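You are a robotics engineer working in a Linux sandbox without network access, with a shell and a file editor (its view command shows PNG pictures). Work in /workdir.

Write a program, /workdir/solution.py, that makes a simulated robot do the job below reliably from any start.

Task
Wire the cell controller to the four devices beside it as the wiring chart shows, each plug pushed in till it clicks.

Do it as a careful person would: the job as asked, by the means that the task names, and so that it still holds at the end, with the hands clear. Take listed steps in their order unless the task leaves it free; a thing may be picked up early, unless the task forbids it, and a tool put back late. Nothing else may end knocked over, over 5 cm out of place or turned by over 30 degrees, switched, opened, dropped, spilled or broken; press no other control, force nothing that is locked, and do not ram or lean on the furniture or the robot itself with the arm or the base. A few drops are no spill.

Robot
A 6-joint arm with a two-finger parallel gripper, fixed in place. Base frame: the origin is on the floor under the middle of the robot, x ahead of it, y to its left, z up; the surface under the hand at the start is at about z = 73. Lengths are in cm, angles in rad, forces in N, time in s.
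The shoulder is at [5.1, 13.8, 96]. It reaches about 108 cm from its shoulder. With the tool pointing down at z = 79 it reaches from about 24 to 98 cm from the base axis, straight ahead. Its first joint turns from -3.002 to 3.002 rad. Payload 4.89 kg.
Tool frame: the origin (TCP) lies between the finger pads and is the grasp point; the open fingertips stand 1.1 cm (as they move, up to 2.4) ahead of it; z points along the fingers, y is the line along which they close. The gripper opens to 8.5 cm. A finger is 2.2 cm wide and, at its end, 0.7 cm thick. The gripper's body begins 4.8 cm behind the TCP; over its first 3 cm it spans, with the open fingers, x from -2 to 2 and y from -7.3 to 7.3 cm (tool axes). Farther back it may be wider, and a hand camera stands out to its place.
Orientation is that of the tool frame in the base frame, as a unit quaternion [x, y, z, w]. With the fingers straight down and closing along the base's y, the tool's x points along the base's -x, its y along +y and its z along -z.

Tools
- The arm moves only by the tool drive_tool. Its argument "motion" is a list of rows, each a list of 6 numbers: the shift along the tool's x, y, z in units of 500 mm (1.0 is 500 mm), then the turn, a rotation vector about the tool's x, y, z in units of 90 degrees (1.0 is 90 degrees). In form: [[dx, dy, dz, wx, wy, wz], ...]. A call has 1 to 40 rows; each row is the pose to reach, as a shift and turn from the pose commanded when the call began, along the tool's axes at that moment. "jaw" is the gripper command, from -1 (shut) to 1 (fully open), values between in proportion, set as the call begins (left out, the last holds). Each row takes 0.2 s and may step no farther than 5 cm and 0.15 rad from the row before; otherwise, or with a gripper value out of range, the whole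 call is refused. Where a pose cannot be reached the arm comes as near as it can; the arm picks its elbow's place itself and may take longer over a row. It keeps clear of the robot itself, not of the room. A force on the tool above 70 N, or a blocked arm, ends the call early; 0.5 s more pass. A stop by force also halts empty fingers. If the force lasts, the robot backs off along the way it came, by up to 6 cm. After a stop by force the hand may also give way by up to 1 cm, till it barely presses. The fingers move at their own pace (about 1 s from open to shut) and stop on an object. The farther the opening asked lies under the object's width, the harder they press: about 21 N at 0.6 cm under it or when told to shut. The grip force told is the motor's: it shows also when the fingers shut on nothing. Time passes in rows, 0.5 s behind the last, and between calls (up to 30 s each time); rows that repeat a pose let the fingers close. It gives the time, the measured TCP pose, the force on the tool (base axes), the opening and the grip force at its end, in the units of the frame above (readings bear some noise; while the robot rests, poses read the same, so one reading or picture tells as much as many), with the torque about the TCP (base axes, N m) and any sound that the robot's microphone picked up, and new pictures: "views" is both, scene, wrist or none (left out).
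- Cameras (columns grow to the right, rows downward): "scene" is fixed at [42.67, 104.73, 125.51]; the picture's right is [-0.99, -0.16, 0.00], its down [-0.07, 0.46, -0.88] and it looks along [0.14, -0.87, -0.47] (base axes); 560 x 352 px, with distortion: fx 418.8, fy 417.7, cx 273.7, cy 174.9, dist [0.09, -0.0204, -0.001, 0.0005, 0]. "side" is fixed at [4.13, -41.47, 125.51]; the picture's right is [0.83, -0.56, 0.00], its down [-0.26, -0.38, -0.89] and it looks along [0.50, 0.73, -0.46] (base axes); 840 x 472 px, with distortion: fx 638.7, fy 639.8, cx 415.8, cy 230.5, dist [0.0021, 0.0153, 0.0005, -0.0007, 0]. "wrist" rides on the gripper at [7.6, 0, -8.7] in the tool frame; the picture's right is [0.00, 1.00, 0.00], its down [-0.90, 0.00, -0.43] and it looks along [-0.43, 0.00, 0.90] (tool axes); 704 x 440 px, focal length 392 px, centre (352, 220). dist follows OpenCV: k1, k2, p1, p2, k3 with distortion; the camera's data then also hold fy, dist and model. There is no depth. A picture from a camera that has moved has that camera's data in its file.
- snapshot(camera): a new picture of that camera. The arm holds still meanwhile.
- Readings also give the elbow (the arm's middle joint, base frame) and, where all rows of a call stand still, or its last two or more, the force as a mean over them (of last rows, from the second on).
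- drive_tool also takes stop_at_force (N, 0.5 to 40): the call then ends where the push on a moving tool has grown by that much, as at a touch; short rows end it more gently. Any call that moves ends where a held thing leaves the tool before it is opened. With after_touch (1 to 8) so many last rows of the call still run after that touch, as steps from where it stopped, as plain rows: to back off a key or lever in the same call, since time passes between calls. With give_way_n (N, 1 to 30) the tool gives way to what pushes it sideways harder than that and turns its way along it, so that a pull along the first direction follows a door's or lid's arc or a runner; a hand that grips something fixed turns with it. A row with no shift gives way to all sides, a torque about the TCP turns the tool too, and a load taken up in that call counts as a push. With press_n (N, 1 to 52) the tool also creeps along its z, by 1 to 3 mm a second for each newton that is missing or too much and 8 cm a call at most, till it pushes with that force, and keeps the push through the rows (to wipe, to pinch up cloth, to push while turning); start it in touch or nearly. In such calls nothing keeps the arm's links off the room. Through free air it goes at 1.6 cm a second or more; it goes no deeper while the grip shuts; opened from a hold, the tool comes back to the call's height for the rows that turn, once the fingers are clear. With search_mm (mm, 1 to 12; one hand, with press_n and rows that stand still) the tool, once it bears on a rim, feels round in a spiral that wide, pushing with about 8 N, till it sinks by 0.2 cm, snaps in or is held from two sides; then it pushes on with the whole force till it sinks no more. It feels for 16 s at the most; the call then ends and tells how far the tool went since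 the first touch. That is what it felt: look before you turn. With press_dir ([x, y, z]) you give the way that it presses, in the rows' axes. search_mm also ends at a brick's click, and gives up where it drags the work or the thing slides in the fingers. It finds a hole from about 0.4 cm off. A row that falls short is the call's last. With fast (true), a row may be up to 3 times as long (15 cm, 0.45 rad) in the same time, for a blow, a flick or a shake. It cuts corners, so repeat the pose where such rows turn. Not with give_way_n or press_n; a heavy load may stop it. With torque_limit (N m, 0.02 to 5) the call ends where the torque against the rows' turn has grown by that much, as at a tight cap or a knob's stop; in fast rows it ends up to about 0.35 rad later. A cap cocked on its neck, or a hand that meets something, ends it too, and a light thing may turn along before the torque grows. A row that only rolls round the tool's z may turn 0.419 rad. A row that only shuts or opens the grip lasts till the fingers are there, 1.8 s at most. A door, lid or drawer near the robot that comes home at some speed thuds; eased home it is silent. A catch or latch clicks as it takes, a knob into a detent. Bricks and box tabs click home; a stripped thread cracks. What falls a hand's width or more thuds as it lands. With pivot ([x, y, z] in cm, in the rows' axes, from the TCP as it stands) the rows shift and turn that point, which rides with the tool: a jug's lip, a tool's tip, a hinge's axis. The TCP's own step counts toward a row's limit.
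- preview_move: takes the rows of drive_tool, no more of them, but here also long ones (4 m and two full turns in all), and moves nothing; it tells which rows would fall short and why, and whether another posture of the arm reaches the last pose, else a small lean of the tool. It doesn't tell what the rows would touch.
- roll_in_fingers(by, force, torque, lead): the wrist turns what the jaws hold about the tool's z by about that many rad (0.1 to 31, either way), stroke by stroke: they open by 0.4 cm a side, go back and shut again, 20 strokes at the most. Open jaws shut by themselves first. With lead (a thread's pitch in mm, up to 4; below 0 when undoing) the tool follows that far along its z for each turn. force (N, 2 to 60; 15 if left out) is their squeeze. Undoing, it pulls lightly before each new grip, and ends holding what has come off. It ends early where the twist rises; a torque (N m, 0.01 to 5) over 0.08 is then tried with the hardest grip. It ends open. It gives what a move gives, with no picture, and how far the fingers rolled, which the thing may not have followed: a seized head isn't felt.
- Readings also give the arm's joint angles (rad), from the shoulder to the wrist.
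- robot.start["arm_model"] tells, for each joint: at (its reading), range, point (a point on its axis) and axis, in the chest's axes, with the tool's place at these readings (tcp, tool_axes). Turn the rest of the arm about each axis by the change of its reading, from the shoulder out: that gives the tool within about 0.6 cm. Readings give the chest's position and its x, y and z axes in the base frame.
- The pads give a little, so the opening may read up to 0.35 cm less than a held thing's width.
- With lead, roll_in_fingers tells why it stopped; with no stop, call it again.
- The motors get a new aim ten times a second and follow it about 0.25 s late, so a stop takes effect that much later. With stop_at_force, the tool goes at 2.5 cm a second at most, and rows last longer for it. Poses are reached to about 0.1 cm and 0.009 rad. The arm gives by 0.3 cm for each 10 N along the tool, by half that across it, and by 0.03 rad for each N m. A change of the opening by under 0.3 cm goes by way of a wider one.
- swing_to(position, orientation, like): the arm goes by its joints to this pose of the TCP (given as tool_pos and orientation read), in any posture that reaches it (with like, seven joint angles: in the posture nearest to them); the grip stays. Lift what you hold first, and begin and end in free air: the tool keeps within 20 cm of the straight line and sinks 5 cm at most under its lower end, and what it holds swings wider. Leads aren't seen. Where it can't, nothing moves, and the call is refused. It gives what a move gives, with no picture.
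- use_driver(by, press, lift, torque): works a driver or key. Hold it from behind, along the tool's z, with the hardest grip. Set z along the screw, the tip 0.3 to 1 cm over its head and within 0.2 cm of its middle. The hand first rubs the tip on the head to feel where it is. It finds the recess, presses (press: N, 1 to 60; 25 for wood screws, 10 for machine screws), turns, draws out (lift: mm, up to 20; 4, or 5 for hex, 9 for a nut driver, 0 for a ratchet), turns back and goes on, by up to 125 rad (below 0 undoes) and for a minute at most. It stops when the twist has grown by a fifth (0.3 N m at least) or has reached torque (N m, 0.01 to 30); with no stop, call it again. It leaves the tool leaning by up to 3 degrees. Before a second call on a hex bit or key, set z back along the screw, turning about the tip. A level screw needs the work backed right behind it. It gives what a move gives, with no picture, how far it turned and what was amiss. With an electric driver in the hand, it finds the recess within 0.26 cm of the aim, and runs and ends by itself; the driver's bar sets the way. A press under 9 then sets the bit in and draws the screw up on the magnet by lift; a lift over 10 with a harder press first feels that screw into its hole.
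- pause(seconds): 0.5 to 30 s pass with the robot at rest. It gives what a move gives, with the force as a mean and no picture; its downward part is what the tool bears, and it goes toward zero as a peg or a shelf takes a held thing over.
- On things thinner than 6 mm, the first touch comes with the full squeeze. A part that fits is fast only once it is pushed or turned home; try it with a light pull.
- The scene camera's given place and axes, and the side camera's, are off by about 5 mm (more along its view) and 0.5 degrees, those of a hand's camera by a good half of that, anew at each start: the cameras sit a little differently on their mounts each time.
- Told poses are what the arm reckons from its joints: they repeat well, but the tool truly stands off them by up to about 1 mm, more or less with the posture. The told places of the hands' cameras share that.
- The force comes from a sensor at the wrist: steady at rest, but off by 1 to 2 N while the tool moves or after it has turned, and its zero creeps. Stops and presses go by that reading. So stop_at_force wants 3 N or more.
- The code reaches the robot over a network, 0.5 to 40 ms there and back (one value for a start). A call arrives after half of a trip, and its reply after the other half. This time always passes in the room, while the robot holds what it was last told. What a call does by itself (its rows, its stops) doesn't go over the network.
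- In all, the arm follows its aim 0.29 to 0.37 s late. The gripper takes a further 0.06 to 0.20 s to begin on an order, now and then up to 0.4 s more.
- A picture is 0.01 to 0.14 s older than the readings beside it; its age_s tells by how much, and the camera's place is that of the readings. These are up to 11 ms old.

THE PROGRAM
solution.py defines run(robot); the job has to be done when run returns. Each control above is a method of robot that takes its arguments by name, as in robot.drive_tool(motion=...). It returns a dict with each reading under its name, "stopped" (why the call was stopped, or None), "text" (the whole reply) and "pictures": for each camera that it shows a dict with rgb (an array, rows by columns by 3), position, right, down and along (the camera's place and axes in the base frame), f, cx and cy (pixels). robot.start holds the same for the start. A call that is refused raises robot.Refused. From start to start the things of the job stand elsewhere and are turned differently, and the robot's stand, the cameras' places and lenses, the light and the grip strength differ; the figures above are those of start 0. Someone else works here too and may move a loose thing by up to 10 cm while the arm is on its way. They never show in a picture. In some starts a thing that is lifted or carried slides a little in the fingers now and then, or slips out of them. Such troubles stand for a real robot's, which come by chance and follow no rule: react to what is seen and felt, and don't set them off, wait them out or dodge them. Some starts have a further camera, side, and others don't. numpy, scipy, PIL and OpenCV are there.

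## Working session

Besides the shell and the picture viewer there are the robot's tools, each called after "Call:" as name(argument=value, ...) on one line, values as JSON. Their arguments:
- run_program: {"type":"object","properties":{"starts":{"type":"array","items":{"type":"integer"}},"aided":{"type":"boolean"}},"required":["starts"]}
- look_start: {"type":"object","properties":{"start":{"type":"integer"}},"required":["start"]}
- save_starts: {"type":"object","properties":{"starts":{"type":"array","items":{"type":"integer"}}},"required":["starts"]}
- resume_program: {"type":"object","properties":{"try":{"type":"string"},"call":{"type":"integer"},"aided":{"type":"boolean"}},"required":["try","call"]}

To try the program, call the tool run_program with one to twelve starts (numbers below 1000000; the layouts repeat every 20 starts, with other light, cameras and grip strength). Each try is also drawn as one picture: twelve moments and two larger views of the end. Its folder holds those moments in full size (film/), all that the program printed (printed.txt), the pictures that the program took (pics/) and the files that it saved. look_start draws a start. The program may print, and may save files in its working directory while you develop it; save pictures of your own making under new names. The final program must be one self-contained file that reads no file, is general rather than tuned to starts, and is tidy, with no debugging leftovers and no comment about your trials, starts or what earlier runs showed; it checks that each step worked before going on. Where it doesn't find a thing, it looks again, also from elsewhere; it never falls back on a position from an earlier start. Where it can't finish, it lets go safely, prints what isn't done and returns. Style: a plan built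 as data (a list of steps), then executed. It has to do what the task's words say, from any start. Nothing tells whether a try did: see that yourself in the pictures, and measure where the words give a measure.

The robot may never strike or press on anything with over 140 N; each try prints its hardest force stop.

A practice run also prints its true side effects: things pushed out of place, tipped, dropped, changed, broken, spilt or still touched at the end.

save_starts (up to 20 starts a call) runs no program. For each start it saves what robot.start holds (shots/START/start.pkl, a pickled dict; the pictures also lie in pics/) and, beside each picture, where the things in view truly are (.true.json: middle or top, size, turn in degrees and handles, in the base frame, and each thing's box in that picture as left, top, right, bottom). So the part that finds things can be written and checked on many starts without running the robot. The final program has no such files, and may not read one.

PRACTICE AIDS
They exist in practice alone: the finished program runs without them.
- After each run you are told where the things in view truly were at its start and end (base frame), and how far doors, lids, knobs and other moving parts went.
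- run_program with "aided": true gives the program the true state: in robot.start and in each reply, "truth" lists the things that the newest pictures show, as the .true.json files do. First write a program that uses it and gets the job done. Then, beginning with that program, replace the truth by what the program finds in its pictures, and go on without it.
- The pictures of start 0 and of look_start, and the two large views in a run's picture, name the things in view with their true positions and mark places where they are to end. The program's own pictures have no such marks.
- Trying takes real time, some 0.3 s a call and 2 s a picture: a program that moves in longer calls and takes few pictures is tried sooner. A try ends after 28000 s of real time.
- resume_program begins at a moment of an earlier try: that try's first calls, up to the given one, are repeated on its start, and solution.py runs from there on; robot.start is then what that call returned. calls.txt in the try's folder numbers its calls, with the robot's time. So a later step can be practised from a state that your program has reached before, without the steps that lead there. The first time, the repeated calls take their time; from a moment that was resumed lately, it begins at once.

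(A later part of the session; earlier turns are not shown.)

Call:
run_program(starts=[155,175,142,148,151,144,154,147,150,152,153,156])

```text
start 155: the program ran to its end; ended at 1196 s after 462 calls; force stops 0; side effects: none; picture: runs/026_start155/film.png
truly, at the start (base frame, cm): blue lead middle [42.6, 46.1, 73.4]; blue plug middle [55.3, 47.4, 73.7], turned -87.0 degrees; blue plug middle [52.5, 43.4, 73.7], turned -85.0 degrees; green lead middle [42.4, 50.9, 73.4]; green plug middle [50.5, 59.3, 73.7], turned -55.0 degrees; green plug middle [53.1, 55.7, 73.7], turned -55.0 degrees; red lead middle [47.9, 38.0, 73.3]; red plug middle [59.3, 36.5, 73.7], turned -109.0 degrees; red plug middle [57.9, 32.3, 73.7], turned -109.0 degrees; orange lead middle [39.3, 20.8, 73.4]; orange plug middle [50.7, 18.8, 73.7], turned -111.0 degrees; orange plug middle [49.0, 14.5, 73.7], turned -111.0 degrees; black lead middle [46.0, 21.6, 73.9]; black plug middle [56.7, 25.9, 73.7], turned -78.0 degrees; black plug middle [57.6, 21.6, 73.7], turned -78.0 degrees; purple lead middle [34.6, -2.9, 73.3]
truly, at the end (base frame, cm): blue lead middle [50.6, 47.4, 74.5]; blue plug middle [60.3, 59.0, 75.8], turned -90.0 degrees; blue plug middle [60.3, 35.7, 75.8], turned -90.0 degrees; green lead middle [49.2, 38.4, 74.5]; green plug middle [60.3, 44.8, 75.8], turned -90.0 degrees; green plug middle [60.3, 32.3, 75.7], turned -90.0 degrees; red lead middle [50.0, 39.1, 74.3]; red plug middle [60.1, 49.2, 75.8], turned -90.0 degrees; red plug middle [60.1, 28.9, 75.8], turned -91.0 degrees; orange lead middle [52.9, 16.6, 75.4]; orange plug middle [60.1, 25.5, 75.8], turned -90.0 degrees; orange plug middle [60.1, 6.8, 75.8], turned -91.0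 degrees; black lead middle [50.5, 10.6, 74.7]; black plug middle [60.3, 22.1, 75.8], turned -90.0 degrees; black plug middle [60.3, -0.8, 75.8], turned -90.0 degrees; purple lead middle [49.4, 11.2, 74.6]
365 ! the fingers shut to 1.73 cm at the purple lead
429 ! the purple plug did not click into controller 6
END real 1507 calls 462 {'connect': 16, 'free': 4, 'check': 1}

start 175: the program ran to its end; ended at 1112 s after 421 calls; force stops 0; side effects: none; picture: runs/026_start175/film.png
truly, at the start (base frame, cm): blue lead middle [42.6, 46.1, 73.4]; blue plug middle [55.3, 47.4, 73.7], turned -87.0 degrees; blue plug middle [52.5, 43.4, 73.7], turned -85.0 degrees; green lead middle [42.4, 50.9, 73.4]; green plug middle [50.5, 59.3, 73.7], turned -55.0 degrees; green plug middle [53.1, 55.7, 73.7], turned -55.0 degrees; red lead middle [47.9, 38.0, 73.3]; red plug middle [59.3, 36.5, 73.7], turned -109.0 degrees; red plug middle [57.9, 32.3, 73.7], turned -109.0 degrees; orange lead middle [39.3, 20.8, 73.4]; orange plug middle [50.7, 18.8, 73.7], turned -111.0 degrees; orange plug middle [49.0, 14.5, 73.7], turned -111.0 degrees; black lead middle [46.0, 21.6, 73.9]; black plug middle [56.7, 25.9, 73.7], turned -78.0 degrees; black plug middle [57.6, 21.6, 73.7], turned -78.0 degrees; purple lead middle [34.6, -2.9, 73.3]
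truly, at the end (base frame, cm): blue lead middle [50.5, 47.3, 74.6]; blue plug middle [60.3, 59.0, 75.8], turned -89.0 degrees; blue plug middle [60.3, 35.7, 75.8], turned -90.0 degrees; green lead middle [49.2, 38.7, 74.5]; green plug middle [60.3, 44.8, 75.8], turned -90.0 degrees; green plug middle [60.3, 32.3, 75.7], turned -90.0 degrees; red lead middle [50.0, 39.0, 74.3]; red plug middle [60.1, 49.2, 75.8], turned -90.0 degrees; red plug middle [60.1, 28.9, 75.8], turned -90.0 degrees; orange lead middle [50.8, 14.9, 78.4]; orange plug middle [60.0, 25.4, 75.8], turned -88.0 degrees; orange plug middle [60.1, 6.8, 75.8], turned -90.0 degrees; black lead middle [50.5, 10.6, 74.7]; black plug middle [60.3, 22.1, 75.8], turned -90.0 degrees; black plug middle [60.3, -0.8, 75.8], turned -90.0 degrees; purple lead middle [49.5, 11.1, 74.5]
365 ! the fingers shut to 1.73 cm at the purple lead
END real 1344 calls 421 {'connect': 15, 'free': 4, 'check': 1}

start 142: the program ran to its end; ended at 1041 s after 379 calls; force stops 0; side effects: none; picture: runs/026_start142/film.png
truly, at the start (base frame, cm): blue lead middle [49.8, 38.2, 73.3]; blue plug middle [61.5, 38.4, 73.7], turned -100.0 degrees; blue plug middle [60.7, 34.0, 73.7], turned -100.0 degrees; green lead middle [48.7, 51.0, 73.3]; green plug middle [60.0, 48.1, 73.7], turned -115.0 degrees; green plug middle [58.1, 44.1, 73.7], turned -115.0 degrees; red lead middle [55.1, 28.6, 73.3]; red plug middle [66.5, 30.4, 73.7], turned -92.0 degrees; red plug middle [66.3, 26.0, 73.7], turned -92.0 degrees; orange lead middle [52.3, 12.5, 73.4]; orange plug middle [62.3, 8.3, 73.7], turned -127.0 degrees; orange plug middle [61.3, 4.6, 73.7], turned -122.0 degrees; black lead middle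 [56.5, 17.3, 73.4]; black plug middle [68.3, 17.4, 73.7], turned -97.0 degrees; black plug middle [67.2, 13.2, 73.7], turned -100.0 degrees; purple lead middle [49.5, -11.1, 73.3]
truly, at the end (base frame, cm): blue lead middle [60.5, 37.3, 74.6]; blue plug middle [70.3, 49.0, 75.8], turned -90.0 degrees; blue plug middle [70.3, 25.7, 75.8], turned -90.0 degrees; green lead middle [59.2, 28.3, 74.4]; green plug middle [70.3, 34.8, 75.8], turned -90.0 degrees; green plug middle [70.3, 22.3, 75.8], turned -90.0 degrees; red lead middle [60.1, 29.1, 74.3]; red plug middle [70.1, 39.2, 75.8], turned -90.0 degrees; red plug middle [70.1, 18.9, 75.8], turned -90.0 degrees; orange lead middle [59.8, 5.8, 74.3]; orange plug middle [70.1, 15.5, 75.8], turned -90.0 degrees; orange plug middle [70.1, -3.2, 75.8], turned -90.0 degrees; black lead middle [60.5, 0.6, 74.7]; black plug middle [70.3, 12.1, 75.8], turned -90.0 degrees; black plug middle [70.3, -10.8, 75.8], turned -91.0 degrees; purple lead middle [59.5, 1.0, 74.3]
END real 1236 calls 379 {'connect': 14, 'free': 3, 'check': 1}

start 148: the program ran to its end; ended at 1098 s after 407 calls; force stops 0; side effects: none; picture: runs/026_start148/film.png
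truly, at the start (base frame, cm): blue lead middle [41.5, 34.7, 73.3]; blue plug middle [52.9, 37.3, 73.7], turned -88.0 degrees; blue plug middle [53.1, 32.9, 73.7], turned -88.0 degrees; green lead middle [48.1, 45.0, 73.3]; green plug middle [59.7, 45.2, 73.7], turned -100.0 degrees; green plug middle [59.0, 40.9, 73.7], turned -100.0 degrees; red lead middle [45.4, 24.4, 73.6]; red plug middle [56.5, 27.9, 73.7], turned -83.0 degrees; red plug middle [56.7, 22.7, 73.7], turned -87.0 degrees; orange lead middle [48.2, 4.8, 73.3]; orange plug middle [59.6, 6.2, 73.7], turned -94.0 degrees; orange plug middle [59.3, 1.8, 73.7], turned -94.0 degrees; black lead middle [48.3, 21.7, 73.4]; black plug middle [59.3, 18.0, 73.7], turned -120.0 degrees; black plug middle [57.2, 14.1, 73.7], turned -117.0 degrees; purple lead middle [42.6, -11.6, 73.3]
truly, at the end (base frame, cm): blue lead middle [55.5, 37.3, 74.7]; blue plug middle [65.3, 49.0, 75.8], turned -90.0 degrees; blue plug middle [65.3, 25.7, 75.8], turned -90.0 degrees; green lead middle [54.2, 28.5, 74.6]; green plug middle [65.3, 34.8, 75.8], turned -90.0 degrees; green plug middle [65.3, 22.3, 75.8], turned -90.0 degrees; red lead middle [55.1, 29.0, 74.6]; red plug middle [65.1, 39.2, 75.8], turned -90.0 degrees; red plug middle [65.1, 18.9, 75.8], turned -90.0 degrees; orange lead middle [54.9, 6.4, 74.2]; orange plug middle [65.1, 15.5, 75.8], turned -90.0 degrees; orange plug middle [65.1, -3.2, 75.8], turned -91.0 degrees; black lead middle [55.6, 1.6, 74.9]; black plug middle [65.3, 12.1, 75.8], turned -90.0 degrees; black plug middle [65.3, -10.8, 75.8], turned -90.0 degrees; purple lead middle [54.5, 1.0, 74.4]
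64 ! the fingers shut to 0.00 cm at the black lead
228 ! the fingers shut to 0.00 cm at the black lead
END real 1269 calls 407 {'connect': 14, 'free': 5, 'check': 1}

start 151: the program ran to its end; ended at 998 s after 381 calls; force stops 0; side effects: none; picture: runs/026_start151/film.png
truly, at the start (base frame, cm): blue lead middle [54.9, 40.4, 73.4]; blue plug middle [64.5, 47.7, 73.7], turned -60.0 degrees; blue plug middle [65.2, 44.2, 73.7], turned -55.0 degrees; green lead middle [61.4, 53.8, 73.3]; green plug middle [70.8, 60.6, 73.7], turned -65.0 degrees; green plug middle [72.7, 56.6, 73.7], turned -65.0 degrees; red lead middle [59.0, 36.3, 73.4]; red plug middle [69.9, 38.6, 73.7], turned -87.0 degrees; red plug middle [70.7, 35.2, 73.7], turned -89.0 degrees; orange lead middle [61.5, 12.6, 73.4]; orange plug middle [72.4, 16.1, 73.7], turned -86.0 degrees; orange plug middle [72.7, 11.7, 73.7], turned -86.0 degrees; black lead middle [56.6, 23.2, 73.3]; black plug middle [67.2, 28.0, 73.7], turned -77.0 degrees; black plug middle [68.2, 23.8, 73.7], turned -77.0 degrees; purple lead middle [51.5, -2.1, 73.3]
truly, at the end (base frame, cm): blue lead middle [65.5, 47.3, 74.9]; blue plug middle [75.3, 59.0, 75.8], turned -90.0 degrees; blue plug middle [75.3, 35.7, 75.8], turned -90.0 degrees; green lead middle [64.3, 38.6, 74.4]; green plug middle [75.3, 44.8, 75.8], turned -90.0 degrees; green plug middle [75.3, 32.3, 75.8], turned -90.0 degrees; red lead middle [65.0, 39.0, 74.9]; red plug middle [75.1, 49.2, 75.9], turned -89.0 degrees; red plug middle [75.1, 28.9, 75.8], turned -91.0 degrees; orange lead middle [64.8, 15.7, 74.3]; orange plug middle [75.1, 25.5, 75.8], turned -90.0 degrees; orange plug middle [75.1, 6.8,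 75.8], turned -90.0 degrees; black lead middle [65.5, 10.5, 74.8]; black plug middle [75.3, 22.1, 75.8], turned -90.0 degrees; black plug middle [75.3, -0.8, 75.8], turned -90.0 degrees; purple lead middle [64.5, 10.9, 74.3]
END real 1212 calls 381 {'connect': 14, 'free': 3, 'check': 1}

start 144: the program ran to its end; ended at 1091 s after 400 calls; force stops 0; side effects: none; picture: runs/026_start144/film.png
truly, at the start (base frame, cm): blue lead middle [50.1, 52.2, 73.4]; blue plug middle [61.6, 53.4, 73.7], turned -96.0 degrees; blue plug middle [61.2, 49.0, 73.7], turned -96.0 degrees; green lead middle [42.7, 46.9, 73.2]; green plug middle [53.9, 50.2, 73.7], turned -84.0 degrees; green plug middle [54.3, 45.8, 73.7], turned -84.0 degrees; red lead middle [51.2, 42.7, 73.3]; red plug middle [62.8, 45.0, 73.7], turned -99.0 degrees; red plug middle [62.1, 40.7, 73.7], turned -99.0 degrees; orange lead middle [54.3, 19.0, 73.3]; orange plug middle [64.4, 23.9, 73.7], turned -74.0 degrees; orange plug middle [66.0, 19.7, 73.7], turned -76.0 degrees; black lead middle [53.7, 26.6, 73.3]; black plug middle [63.3, 33.2, 73.7], turned -67.0 degrees; black plug middle [65.1, 29.1, 73.7], turned -67.0 degrees; purple lead middle [50.5, -4.3, 73.3]
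truly, at the end (base frame, cm): blue lead middle [60.4, 52.2, 74.4]; blue plug middle [70.3, 64.0, 75.8], turned -90.0 degrees; blue plug middle [70.3, 40.7, 75.8], turned -90.0 degrees; green lead middle [59.3, 43.8, 74.2]; green plug middle [70.3, 49.8, 75.8], turned -90.0 degrees; green plug middle [70.3, 37.3, 75.8], turned -90.0 degrees; red lead middle [60.1, 43.3, 74.7]; red plug middle [70.1, 54.2, 75.8], turned -90.0 degrees; red plug middle [70.1, 33.9, 75.8], turned -90.0 degrees; orange lead middle [59.8, 21.2, 74.3]; orange plug middle [70.1, 30.5, 75.8], turned -89.0 degrees; orange plug middle [70.1, 11.8, 75.8], turned -90.0 degrees; black lead middle [60.6, 15.6, 74.3]; black plug middle [70.3, 27.1, 75.8], turned -90.0 degrees; black plug middle [70.3, 4.2, 75.8], turned -90.0 degrees; purple lead middle [59.5, 16.4, 74.6]
END real 1285 calls 400 {'connect': 14, 'free': 4, 'check': 1}

start 154: the program ran to its end; ended at 1097 s after 398 calls; force stops 0; side effects: none; picture: runs/026_start154/film.png
truly, at the start (base frame, cm): blue lead middle [49.1, 42.6, 73.3]; blue plug middle [60.0, 46.9, 73.7], turned -79.0 degrees; blue plug middle [60.8, 42.5, 73.7], turned -79.0 degrees; green lead middle [47.4, 59.1, 73.3]; green plug middle [58.9, 57.6, 73.7], turned -108.0 degrees; green plug middle [57.6, 53.5, 73.7], turned -108.0 degrees; red lead middle [56.7, 34.6, 73.3]; red plug middle [67.7, 37.8, 73.7], turned -85.0 degrees; red plug middle [68.1, 33.4, 73.7], turned -85.0 degrees; orange lead middle [54.1, 20.7, 73.4]; orange plug middle [65.1, 17.2, 73.7], turned -119.0 degrees; orange plug middle [62.9, 13.3, 73.7], turned -118.0 degrees; black lead middle [52.2, 22.9, 73.5]; black plug middle [62.4, 28.6,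 73.7], turned -73.0 degrees; black plug middle [63.9, 24.4, 73.7], turned -71.0 degrees; purple lead middle [44.7, -2.6, 73.3]
truly, at the end (base frame, cm): blue lead middle [60.5, 47.3, 74.7]; blue plug middle [70.3, 59.0, 75.8], turned -90.0 degrees; blue plug middle [70.3, 35.7, 75.8], turned -90.0 degrees; green lead middle [59.2, 38.5, 74.4]; green plug middle [70.3, 44.8, 75.8], turned -90.0 degrees; green plug middle [70.3, 32.3, 75.8], turned -90.0 degrees; red lead middle [60.0, 39.1, 74.4]; red plug middle [70.1, 49.2, 75.8], turned -90.0 degrees; red plug middle [70.1, 28.9, 75.8], turned -90.0 degrees; orange lead middle [59.8, 16.0, 74.5]; orange plug middle [70.1, 25.5, 75.8], turned -90.0 degrees; orange plug middle [70.1, 6.8, 75.8], turned -90.0 degrees; black lead middle [60.6, 10.1, 74.6]; black plug middle [70.3, 22.1, 75.8], turned -90.0 degrees; black plug middle [70.3, -0.8, 75.8], turned -90.0 degrees; purple lead middle [59.4, 10.8, 74.5]
END real 1281 calls 398 {'connect': 15, 'free': 3, 'check': 1}

start 147: the program ran to its end; ended at 1058 s after 391 calls; force stops 0; side effects: none; picture: runs/026_start147/film.png
truly, at the start (base frame, cm): blue lead middle [62.2, 40.6, 73.3]; blue plug middle [73.9, 40.6, 73.7], turned -101.0 degrees; blue plug middle [73.1, 36.3, 73.7], turned -101.0 degrees; green lead middle [56.3, 47.9, 73.3]; green plug middle [65.4, 55.1, 73.7], turned -61.0 degrees; green plug middle [67.5, 51.2, 73.7], turned -63.0 degrees; red lead middle [56.4, 32.7, 73.3]; red plug middle [67.7, 31.0, 73.7], turned -110.0 degrees; red plug middle [66.2, 26.8, 73.7], turned -110.0 degrees; orange lead middle [53.5, 7.4, 73.3]; orange plug middle [63.2, 13.6, 73.7], turned -69.0 degrees; orange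 plug middle [64.8, 9.5, 73.7], turned -69.0 degrees; black lead middle [62.3, 19.1, 73.3]; black plug middle [73.7, 21.6, 73.7], turned -89.0 degrees; black plug middle [73.8, 17.2, 73.7], turned -89.0 degrees; purple lead middle [53.7, -10.2, 73.3]
truly, at the end (base frame, cm): blue lead middle [65.5, 42.3, 74.7]; blue plug middle [75.3, 54.0, 75.8], turned -90.0 degrees; blue plug middle [75.3, 30.7, 75.8], turned -90.0 degrees; green lead middle [64.2, 33.6, 74.4]; green plug middle [75.3, 39.8, 75.8], turned -90.0 degrees; green plug middle [75.3, 27.3, 75.8], turned -90.0 degrees; red lead middle [65.1, 34.1, 74.3]; red plug middle [75.1, 44.2, 75.8], turned -90.0 degrees; red plug middle [75.1, 23.9, 75.8], turned -90.0 degrees; orange lead middle [64.8, 11.3, 74.4]; orange plug middle [75.1, 20.5, 75.8], turned -90.0 degrees; orange plug middle [75.1, 1.8, 75.8], turned -91.0 degrees; black lead middle [65.5, 5.4, 74.7]; black plug middle [75.3, 17.1, 75.8], turned -89.0 degrees; black plug middle [75.3, -5.8, 75.8], turned -90.0 degrees; purple lead middle [64.4, 5.7, 75.1]
189 ! the fingers shut to 1.89 cm at the black lead
END real 1245 calls 391 {'connect': 15, 'free': 3, 'check': 1}

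start 150: the program ran to its end; ended at 973 s after 378 calls; force stops 0; side effects: none; picture: runs/026_start150/film.png
truly, at the start (base frame, cm): blue lead middle [48.9, 49.5, 73.4]; blue plug middle [61.6, 50.6, 73.7], turned -96.0 degrees; blue plug middle [58.8, 45.0, 73.7], turned -92.0 degrees; green lead middle [49.7, 58.8, 73.3]; green plug middle [60.9, 62.0, 73.7], turned -85.0 degrees; green plug middle [61.2, 57.6, 73.7], turned -85.0 degrees; red lead middle [57.3, 45.8, 73.3]; red plug middle [67.8, 49.3, 73.7], turned -88.0 degrees; red plug middle [69.2, 44.9, 73.7], turned -86.0 degrees; orange lead middle [52.5, 26.5, 73.4]; orange plug middle [64.1, 23.2, 73.7], turned -113.0 degrees; orange plug middle [61.4, 20.8, 73.7], turned -102.0 degrees; black lead middle [54.7, 29.5, 73.4]; black plug middle [66.0, 33.2, 73.7], turned -82.0 degrees; black plug middle [66.1, 28.9, 73.7], turned -83.0 degrees; purple lead middle [50.7, 4.6, 73.3]
truly, at the end (base frame, cm): blue lead middle [60.5, 52.3, 74.7]; blue plug middle [70.3, 64.0, 75.8], turned -90.0 degrees; blue plug middle [70.3, 40.7, 75.7], turned -90.0 degrees; green lead middle [59.2, 43.6, 74.4]; green plug middle [70.3, 49.8, 75.8], turned -90.0 degrees; green plug middle [70.3, 37.3, 75.8], turned -90.0 degrees; red lead middle [60.0, 44.1, 74.4]; red plug middle [70.1, 54.2, 75.8], turned -90.0 degrees; red plug middle [70.1, 33.9, 75.8], turned -90.0 degrees; orange lead middle [59.8, 21.2, 74.3]; orange plug middle [70.1, 30.5, 75.8], turned -90.0 degrees; orange plug middle [70.1, 11.8, 75.8], turned -90.0 degrees; black lead middle [60.4, 15.6, 74.9]; black plug middle [70.3, 27.1, 75.8], turned -90.0 degrees; black plug middle [70.3, 4.2, 75.8], turned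 -90.0 degrees; purple lead middle [59.5, 15.9, 74.4]
END real 1148 calls 378 {'connect': 14, 'free': 3, 'check': 1}

start 152: the program ran to its end; ended at 987 s after 377 calls; force stops 0; side effects: none; picture: runs/026_start152/film.png
truly, at the start (base frame, cm): blue lead middle [56.9, 41.0, 73.3]; blue plug middle [68.5, 41.9, 73.7], turned -96.0 degrees; blue plug middle [68.0, 37.6, 73.7], turned -96.0 degrees; green lead middle [63.0, 51.7, 73.3]; green plug middle [74.0, 55.2, 73.7], turned -83.0 degrees; green plug middle [74.6, 50.9, 73.7], turned -83.0 degrees; red lead middle [59.7, 27.6, 73.3]; red plug middle [70.7, 31.2, 73.7], turned -83.0 degrees; red plug middle [71.2, 26.8, 73.7], turned -83.0 degrees; orange lead middle [57.9, 19.8, 73.3]; orange plug middle [69.4, 20.3, 73.7], turned -98.0 degrees; orange plug middle [68.8, 16.0, 73.7], turned -98.0 degrees; black lead middle [65.2, 11.2, 73.3]; black plug middle [76.3, 14.8, 73.7], turned -83.0 degrees; black plug middle [76.8, 10.4, 73.7], turned -83.0 degrees; purple lead middle [67.3, -3.4, 73.3]
truly, at the end (base frame, cm): blue lead middle [70.6, 42.4, 74.7]; blue plug middle [80.3, 54.0, 75.8], turned -90.0 degrees; blue plug middle [80.3, 30.7, 75.8], turned -90.0 degrees; green lead middle [69.2, 33.5, 74.4]; green plug middle [80.3, 39.8, 75.8], turned -90.0 degrees; green plug middle [80.3, 27.3, 75.8], turned -90.0 degrees; red lead middle [70.1, 34.2, 74.3]; red plug middle [80.1, 44.2, 75.8], turned -90.0 degrees; red plug middle [80.1, 23.9, 75.8], turned -90.0 degrees; orange lead middle [69.8, 11.2, 74.4]; orange plug middle [80.1, 20.5, 75.8], turned -90.0 degrees; orange plug middle [80.1, 1.8, 75.8], turned -90.0 degrees; black lead middle [70.6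, 5.6, 74.4]; black plug middle [80.3, 17.1, 75.8], turned -90.0 degrees; black plug middle [80.3, -5.8, 75.8], turned -90.0 degrees; purple lead middle [69.4, 5.7, 74.5]
END real 1192 calls 377 {'connect': 14, 'free': 3, 'check': 1}

start 153: the program ran to its end; ended at 1052 s after 393 calls; force stops 0; side effects: none; picture: runs/026_start153/film.png
truly, at the start (base frame, cm): blue lead middle [66.9, 4.9, 73.4]; blue plug middle [76.1, -2.4, 73.7], turned -136.0 degrees; blue plug middle [72.7, -5.2, 73.7], turned -140.0 degrees; green lead middle [70.6, 10.7, 73.4]; green plug middle [82.3, 10.3, 73.7], turned -103.0 degrees; green plug middle [81.2, 6.1, 73.7], turned -103.0 degrees; red lead middle [61.3, -4.3, 73.4]; red plug middle [72.2, -10.4, 73.7], turned -126.0 degrees; red plug middle [67.4, -12.6, 73.7], turned -121.0 degrees; orange lead middle [42.3, -15.4, 73.3]; orange plug middle [52.7, -20.3, 73.7], turned -126.0 degrees; orange plug middle [50.1, -23.8, 73.7], turned -126.0 degrees; black lead middle [56.1, -7.1, 73.3]; black plug middle [63.0, -15.8, 73.7], turned -151.0 degrees; black plug middle [59.8, -18.6, 73.7], turned -155.0 degrees; purple lead middle [36.2, -26.5, 73.6]
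truly, at the end (base frame, cm): blue lead middle [72.7, 1.0, 74.8]; blue plug middle [87.9, 2.7, 75.8], turned -135.0 degrees; blue plug middle [71.4, -13.8, 75.8], turned -135.0 degrees; green lead middle [65.5, -4.2, 74.8]; green plug middle [77.9, -7.4, 75.8], turned -135.0 degrees; green plug middle [69.0, -16.2, 75.9], turned -134.0 degrees; red lead middle [66.3, -4.5, 74.4]; red plug middle [80.8, -4.2, 75.8], turned -135.0 degrees; red plug middle [66.5, -18.5, 75.8], turned -135.0 degrees; orange lead middle [50.2, -20.3, 74.3]; orange plug middle [64.1, -20.9, 75.8], turned -135.0 degrees; orange plug middle [50.9, -34.1, 75.8], turned -135.0 degrees; black lead middle [46.7, -24.6, 74.8]; black plug middle [61.8, -23.5, 75.8], turned -135.0 degrees; black plug middle [45.7, -39.7, 75.8], turned -135.0 degrees; purple lead middle [46.3, -23.7, 74.3]
108 ! the fingers shut to 0.00 cm at the blue lead
END real 1267 calls 393 {'connect': 14, 'free': 4, 'check': 1}

start 156: the program ran to its end; ended at 1333 s after 480 calls; force stops 0; side effects: none; picture: runs/026_start156/film.png
truly, at the start (base frame, cm): blue lead middle [49.6, 47.5, 73.3]; blue plug middle [60.7, 51.0, 73.7], turned -83.0 degrees; blue plug middle [61.3, 46.6, 73.7], turned -83.0 degrees; green lead middle [48.4, 58.1, 73.3]; green plug middle [58.1, 64.5, 73.7], turned -67.0 degrees; green plug middle [59.8, 60.5, 73.7], turned -67.0 degrees; red lead middle [43.4, 34.9, 73.6]; red plug middle [52.3, 42.0, 73.7], turned -70.0 degrees; red plug middle [55.0, 37.5, 73.7], turned -65.0 degrees; orange lead middle [49.5, 22.9, 73.3]; orange plug middle [60.9, 22.6, 73.7], turned -101.0 degrees; orange plug middle [60.0, 18.3, 73.7], turned -103.0 degrees; black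 lead middle [47.9, 33.7, 73.4]; black plug middle [59.5, 32.3, 73.7], turned -109.0 degrees; black plug middle [58.2, 28.1, 73.7], turned -105.0 degrees; purple lead middle [50.5, -6.7, 73.3]
truly, at the end (base frame, cm): blue lead middle [55.5, 52.2, 74.7]; blue plug middle [65.3, 64.0, 75.8], turned -90.0 degrees; blue plug middle [65.3, 40.7, 75.8], turned -90.0 degrees; green lead middle [54.2, 43.7, 74.4]; green plug middle [65.3, 49.8, 75.8], turned -90.0 degrees; green plug middle [65.3, 37.3, 75.8], turned -90.0 degrees; red lead middle [55.1, 44.1, 74.3]; red plug middle [65.1, 54.2, 75.8], turned -90.0 degrees; red plug middle [65.1, 33.9, 75.8], turned -90.0 degrees; orange lead middle [54.8, 21.0, 74.4]; orange plug middle [65.1, 30.5, 75.8], turned -90.0 degrees; orange plug middle [65.1, 11.8, 75.8], turned -90.0 degrees; black lead middle [55.6, 15.4, 74.3]; black plug middle [65.3, 27.1, 75.8], turned -90.0 degrees; black plug middle [65.3, 4.2, 75.8], turned -90.0 degrees; purple lead middle [54.4, 16.1, 74.6]
86 ! the fingers shut to 1.95 cm at the yellow lead
100 ! the fingers shut to 2.05 cm at the yellow lead
141 ! the yellow plug did not click into controller 7
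END real 1678 calls 480 {'connect': 18, 'free': 4, 'check': 1}
```

```bash
cd /workdir; cat > ends.py <<'E'
import sys,glob,cv2,numpy as np
rows=[]
for d in sorted(glob.glob(f'runs/{sys.argv[1]}*'))[int(sys.argv[2]):int(sys.argv[3])]:
    fs=sorted(glob.glob(d+'/pics/*_wrist.png'),key=lambda f:int(f.split('/')[-1].split('_')[0]))[-4:]
    r=np.hstack([cv2.resize(cv2.imread(f)[20:340,60:644],(467,256),interpolation=cv2.INTER_AREA) for f in fs])
    cv2.putText(r,d[5:],(5,20),0,.7,(255,255,255),2); rows.append(r)
cv2.imwrite('v/a.png',np.vstack(rows))
E
python ends.py 026 6 12; ls runs/026_start175/film
```

```text
00_0s.png
01_47s.png
02_96s.png
03_140s.png
04_197s.png
05_275s.png
06_341s.png
07_484s.png
08_674s.png
09_837s.png
10_986s.png
11_1112s.png
```

View /workdir/v/a.png

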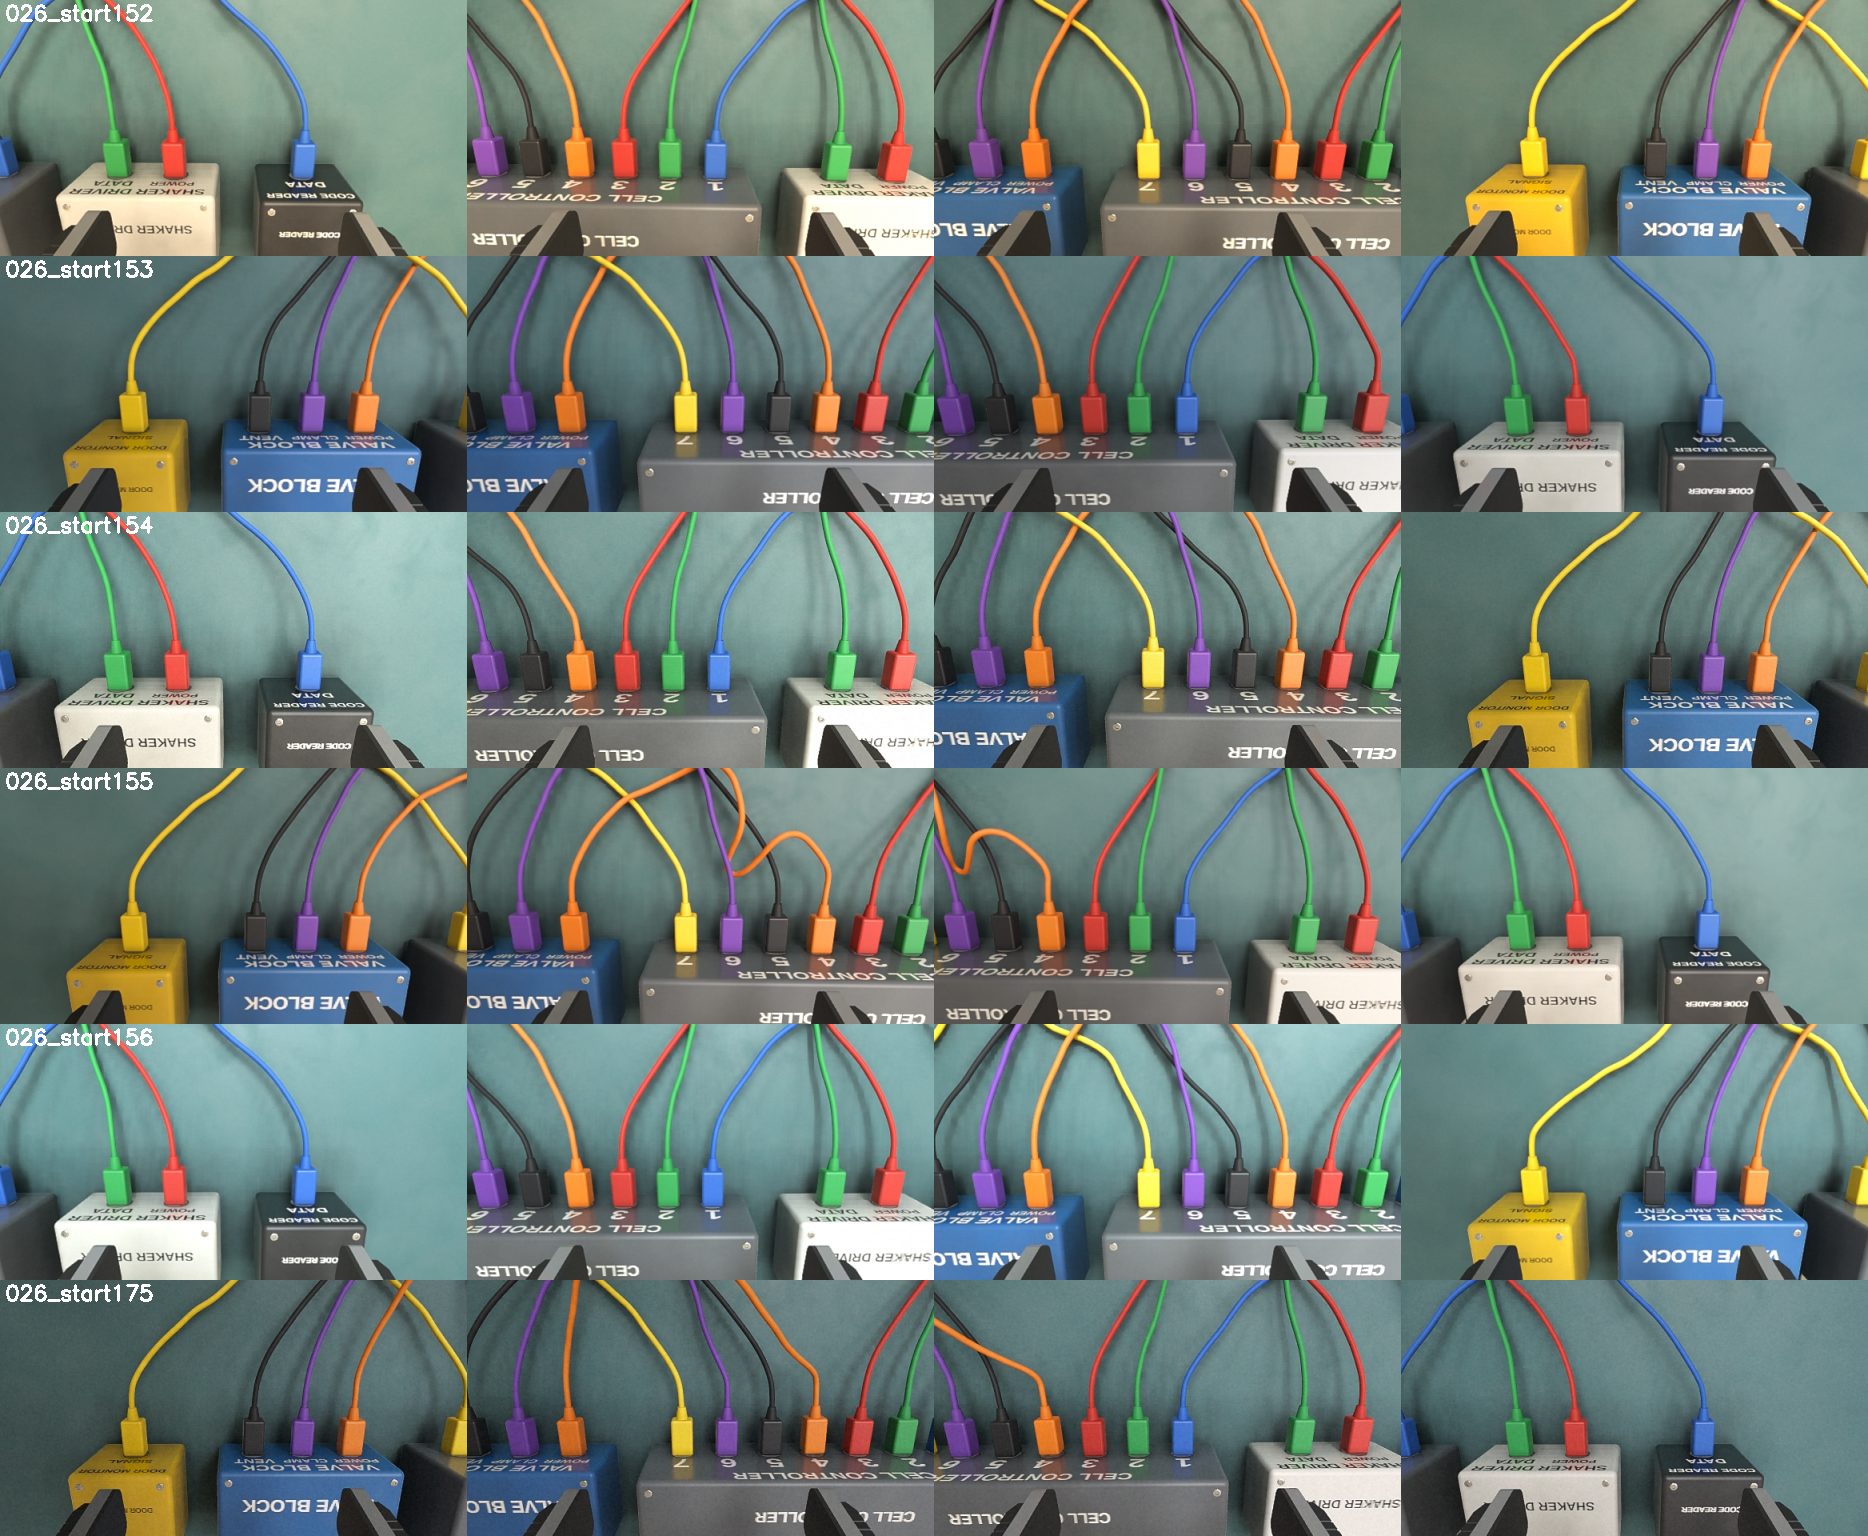

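```bash
cd /workdir && cat runs/026_start175/steps.txt; echo; cat runs/026_start155/steps.txt | tail -14; echo; cat runs/026_start156/steps.txt | head -20; cat film.py lg.py
```

```text
14 yellow SIGNAL -3.3,-17.3,0.7 -19 m0.99 wire t14 L[0. 0. 0.] c0.0 
37 yellow 7 -2.3,-13.3,0.7 4 m0.99 wire t14 L[0. 0. 0.] c0.0 
60 blue DATA -6.3,21.9,0.7 3 m0.99 wire t14 L[0. 0. 0.] c0.0 
82 blue 1 -6.7,17.1,0.7 -31 m0.99 wire t14 L[0. 0. 0.] c0.0 
104 black VENT -4.1,-3.9,0.7 12 m0.98 wire t14 L[0. 0. 0.] c0.0 pinned
127 black 5 -5.2,-0.7,0.7 50 m0.99 wire t14 L[0. 0. 0.] c0.0 pinned
147 free red
   at [-21.2  15.7   0. ] yaw 62 c1.8 L[0. 0. 0.] -> [-32.   5.] from [-10.   9.  26.]
156   clear True hang 22 at [-21.  16.  44.]
168 red POWER -14.3,13.4,0.7 13 m0.99 wire t14 L[0. 0. 0.] c0.0 
190 red 3 -11.2,4.8,0.7 -44 m0.99 wire t14 L[0. 0. 0.] c0.0 
209 free green
   at [-20.2  21.5   0. ] yaw -40 c1.8 L[0. 0. 0.] -> [-27.  26.] from [-6. 22. 25.]
218   clear True hang 22 at [-20.  22.  44.]
230 green 2 -8.0,21.0,0.9 -2 m0.99 wire t14 L[2.1 0.  0.3] c3.3 pinned
256 green DATA -7.3,26.4,0.7 35 m0.99 wire t14 L[0. 0. 0.] c0.0 pinned
276 free orange
   at [-28.8  -9.    0. ] yaw 88 c1.4 L[0. 0. 0.] -> [-32.   8.] from [-15.  -5.  25.]
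285   clear True hang 21 at [-29.  -9.  38.]
297 orange POWER -20.6,-5.3,0.7 -44 m0.99 wire t14 L[0. 0. 0.] c0.0 
319 orange 4 -14.3,0.5,0.7 53 m0.99 wire t14 L[0. 0. 0.] c0.0 
338 free purple
   at [-31.2 -24.1   0.3] yaw -11 c3.2 L[0. 0. 0.] -> [-32.   9.] from [-20. -12.  28.]
347   clear True hang 24 at [-31. -24.  39.]
360 purple CLAMP -19.6,-8.6,0.9 -69 m0.99 wire t14 L[0. 0. 0.] c1.0 
365 ! the fingers shut to 1.73 cm at the purple lead
374 purple CLAMP -19.6,-8.6,0.9 -68 m0.99 wire t14 L[-1.4  0.   0.1] c2.0 
398 purple 6 -14.5,-3.0,0.7 -11 m0.99 wire t14 L[ 0.  -0.   1.3] c2.2 
417 check None

   at [-28.8  -8.9   0. ] yaw 88 c1.4 L[0. 0. 0.] -> [-32.   8.] from [-15.  -5.  25.]
285   clear True hang 21 at [-29.  -9.  38.]
297 orange POWER -19.8,-5.1,0.7 -42 m0.99 wire t14 L[0. 0. 0.] c0.0 
319 orange 4 -14.0,1.0,0.7 60 m0.99 wire t14 L[0. 0. 0.] c0.0 
338 free purple
   at [-31.2 -24.3   0.3] yaw -9 c3.0 L[0. 0. 0.] -> [-31.   9.] from [-20. -12.  28.]
347   clear True hang 24 at [-31. -24.  39.]
360 purple CLAMP -19.6,-10.3,1.0 -67 m0.99 wire t26 L[0. 0. 0.] c1.9 
365 ! the fingers shut to 1.73 cm at the purple lead
374 purple CLAMP -19.6,-10.3,1.0 -67 m0.99 wire t26 L[-1.4  0.   0.1] c2.5 
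398 purple 6 -14.4,-4.2,0.7 45 m0.99 wire t26 L[-0.   0.8  1. ] c14.0 pinned
429 ! the purple plug did not click into controller 6
442 purple 6 -14.9,-1.5,0.7 78 m0.99 wire t14 L[0. 0. 0.] c0.0 pinned
458 check None

14 black VENT -8.6,-2.3,0.7 -15 m0.98 wire t14 L[0. 0. 0.] c0.0 
36 black 5 -4.9,2.1,0.7 45 m0.99 wire t14 L[0. 0. 0.] c0.0 pinned
59 yellow SIGNAL -6.1,-22.4,0.7 -23 m0.99 wire t14 L[0. 0. 0.] c0.5 pinned
82 yellow 7 -1.8,-18.6,0.7 -51 m0.99 wire t38 L[0. 0. 0.] c4.0 pinned
86 ! the fingers shut to 1.95 cm at the yellow lead
95 yellow 7 -1.8,-18.7,0.7 -50 m0.99 wire t42 L[-1.3 -0.5  0. ] c5.4 pinned
100 ! the fingers shut to 2.05 cm at the yellow lead
109 yellow 7 -1.8,-18.8,0.7 -49 m0.99 wire t42 L[ 0.  -0.   1.3] c4.6 pinned
141 ! the yellow plug did not click into controller 7
154 yellow 7 -8.3,-18.4,1.0 18 m0.99 wire t14 L[0. 0. 0.] c0.0 
176 red POWER -14.4,1.3,0.7 88 m0.99 pull t4 L[0. 0. 0.] c11.9 pinned
187 free red
   at [-17.9 -18.6   0. ] yaw -50 c2.9 L[0. 0. 0.] -> [-29.   7.] from [-6.  7. 26.]
196   clear True hang 23 at [-18. -19.  46.]
208 red POWER -11.2,14.0,0.7 8 m0.99 wire t14 L[0. 0. 0.] c1.9 
230 red 3 -9.9,9.1,0.7 -35 m0.99 wire t14 L[0. 0. 0.] c0.0 
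249 free orange
   at [-25.2  -6.8   0. ] yaw 57 c1.3 L[0. 0. 0.] -> [-32.   7.] from [-15.  -7.  25.]
258   clear True hang 22 at [-25.  -7.  41.]
270 orange POWER -17.6,-6.4,0.7 -31 m0.99 wire t14 L[0. 0. 0.] c0.0 
from devv import *
import sys
# film.py RUN lo hi | RUN n,n,.. [y0 y1]: top views of the scans
run=sys.argv[1]; R=Run(run); groups=[]; prev=False
for q in R.pics:
    s=q['tag'].endswith('scan')
    if s and not prev: groups.append([])
    if s: groups[-1].append(q)
    prev=s
a=sys.argv[2:]
if ',' in a[0]: groups=[next(g for g in groups if g[0]['n']>=int(n)) for n in a[0].split(',')]; a=a[1:]
else: groups=[g for g in groups if int(a[0])<=g[0]['n']<=int(a[1])][:12]; a=a[2:]
y0,y1=map(int,a) if a else (-48,48); ims=[]; S=7 if y1-y0>70 else 9
for g in groups:
    im,_=top(R,[R.view(q) for q in g[:8]],s=S,x0=-36,x1=1,y0=y0,y1=y1)
    cv2.putText(im,str(g[0]['n']),(4,36*S),0,.6,(255,255,255),2); ims.append(im)
tile(ims,'v/a.png',max(2,1600//ims[0].shape[1])); print([g[0]['n'] for g in groups])
from devv import *
import sys
for a in sys.argv[1:]:
    run,lo,hi=a.split(':'); R=Run(run if '_' in run else glob.glob(f'runs/*_start{run}')[-1][5:]); print(a)
    for r in R.recs:
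        if 'tool_pos' in r and int(lo)<=r['n']<=int(hi):
            A=Rot.from_quat(r['orientation']).as_matrix()
            print(' ',r['n'],r['tag'].split()[-1],R.row.local(r['tool_pos']).round(1),'yaw',round(np.degrees(M.wrap(np.arctan2(-A[0,1],A[1,1])-R.row.yaw))),'F',np.round(r['contact_force'],1),r['grip_width'],'t',r['t'],r.get('heard') or '',str(r.get('stopped') or '')[8:50],r['kw'].get('motion'))
```

```bash
cd /workdir && python film.py 026_start175 270,286,310,335,348,390 -40 25; python lg.py 175:398:421
```

```text
[273, 291, 313, 335, 354, 392]
175:398:421
  398 inspect [-14.7 -10.4  15.1] yaw 0 F [ 0.1  0.5 -0.8] 8.51 t 1067.2   5
  399 take [-16.6  -2.6   9. ] yaw -11 F [ 0.2  0.5 -0.5] 2.75 t 1072.2   8
  400 take [-16.1  -2.7   7.5] yaw -11 F [ 0.   0.1 -0.8] 0.0 t 1074.0   4
  401 take [-15.3  -2.9   4.1] yaw -11 F [ 0.5  0.  -0.1] 0.0 t 1076.2   5
  402 take [-15.3  -2.8   4.1] yaw -11 F [-0.1  0.1  0. ] 0.0 t 1077.3   2
  403 take [-15.3  -2.9   4.1] yaw -11 F [0.  0.1 0.1] 2.69 t 1079.1   3
  404 take [-15.4  -2.7   2.8] yaw -10 F [-0.4  0.   0.9] 2.72 t 1080.5   3
  405 take [-15.3  -2.7   2.8] yaw -10 F [-0.5 -1.   0.5] 1.76 t 1082.1   3
  406 take [-15.3  -2.7   2.8] yaw -10 F [-0.5 -0.6  0.4] 1.6 t 1083.5   2
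  407 take [-15.3  -2.7   3. ] yaw -10 F [ 0.2  0.1 -0.6] 1.6 t 1084.4   1
  408 carry [-15.3  -2.8   8.1] yaw -10 F [ 0.1 -0.2 -0.4] 1.6 t 1087.1   3
  409 carry [-8.9 -6.9  8. ] yaw 0 F [-0.6 -0.2  0.1] 1.6 t 1090.8   4
  410 connect [-5.  -6.9  4.8] yaw 0 F [-1.  -0.1  1.1] 1.6 t 1092.2   4
  411 enter [-4.2 -6.8  4.8] yaw 0 F [-0.8 -0.5  0.5] 1.6 t 1093.6   4
  412 enter [-3.3 -6.8  4.9] yaw 0 F [-6.2 -0.2  0.7] 1.6 t 1095.5   6
  413 push_home [-2.6 -6.8  4.9] yaw 0 F [-25.1  -0.9   4.7] 1.6 t 1097.3 snap  6
  414 push_home [-2.6 -6.8  4.9] yaw 0 F [-27.3  -0.8   5.7] 1.6 t 1098.3   2
  415 push_home [-2.6 -6.8  4.9] yaw 0 F [-3.4  0.5  0.8] 1.6 t 1099.4   2
  416 let_go [-2.5 -6.8  4.9] yaw 0 F [-0.6 -0.3 -0.1] 2.5 t 1100.6   2
  417 let_go [-3.7 -6.8 10. ] yaw 0 F [ 0.4 -0.2 -0.4] 2.5 t 1103.3   4
  418 check [ -2.1 -28.   16.1] yaw 0 F [0.  0.9 0.2] 8.48 t 1105.8   9
  419 check [-2.1 -9.  16.1] yaw 0 F [-0.1  0.5  0.1] 8.48 t 1108.0   7
  420 check [-2.1  9.  16. ] yaw 0 F [-0.2  0.5  0.3] 8.48 t 1110.2   7
  421 check [-2.1 28.  16.1] yaw 0 F [-0.5 -0.1  0.1] 8.48 t 1112.3   7
```

View /workdir/v/a.png

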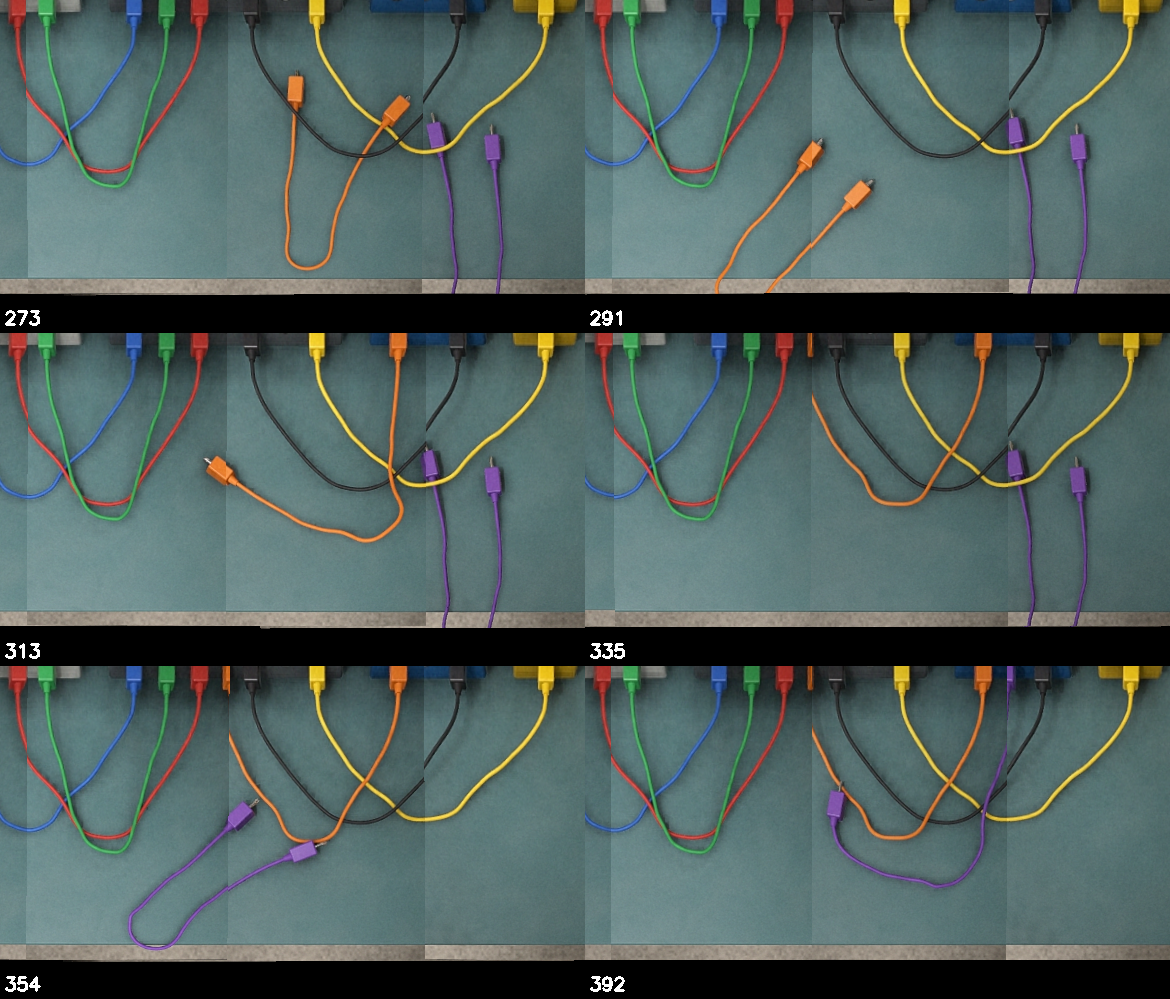

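```bash
cd /workdir && python - <<'E'
import cv2,glob,numpy as np
d='runs/026_start175'
fs=sorted(glob.glob(d+'/pics/*_wrist.png'),key=lambda f:int(f.split('/')[-1].split('_')[0]))[-8:-2]
ims=[cv2.resize(cv2.imread(f),(560,350)) for f in fs]
e=cv2.imread(d+'/film/11_1112s.png'); print(e.shape)
e=cv2.resize(e,(1680,int(e.shape[0]*1680/e.shape[1])))
cv2.imwrite('v/a.png',np.vstack([np.hstack(ims[:3]),np.hstack(ims[3:]),e]))
E
```

```text
(400, 640, 3)
```

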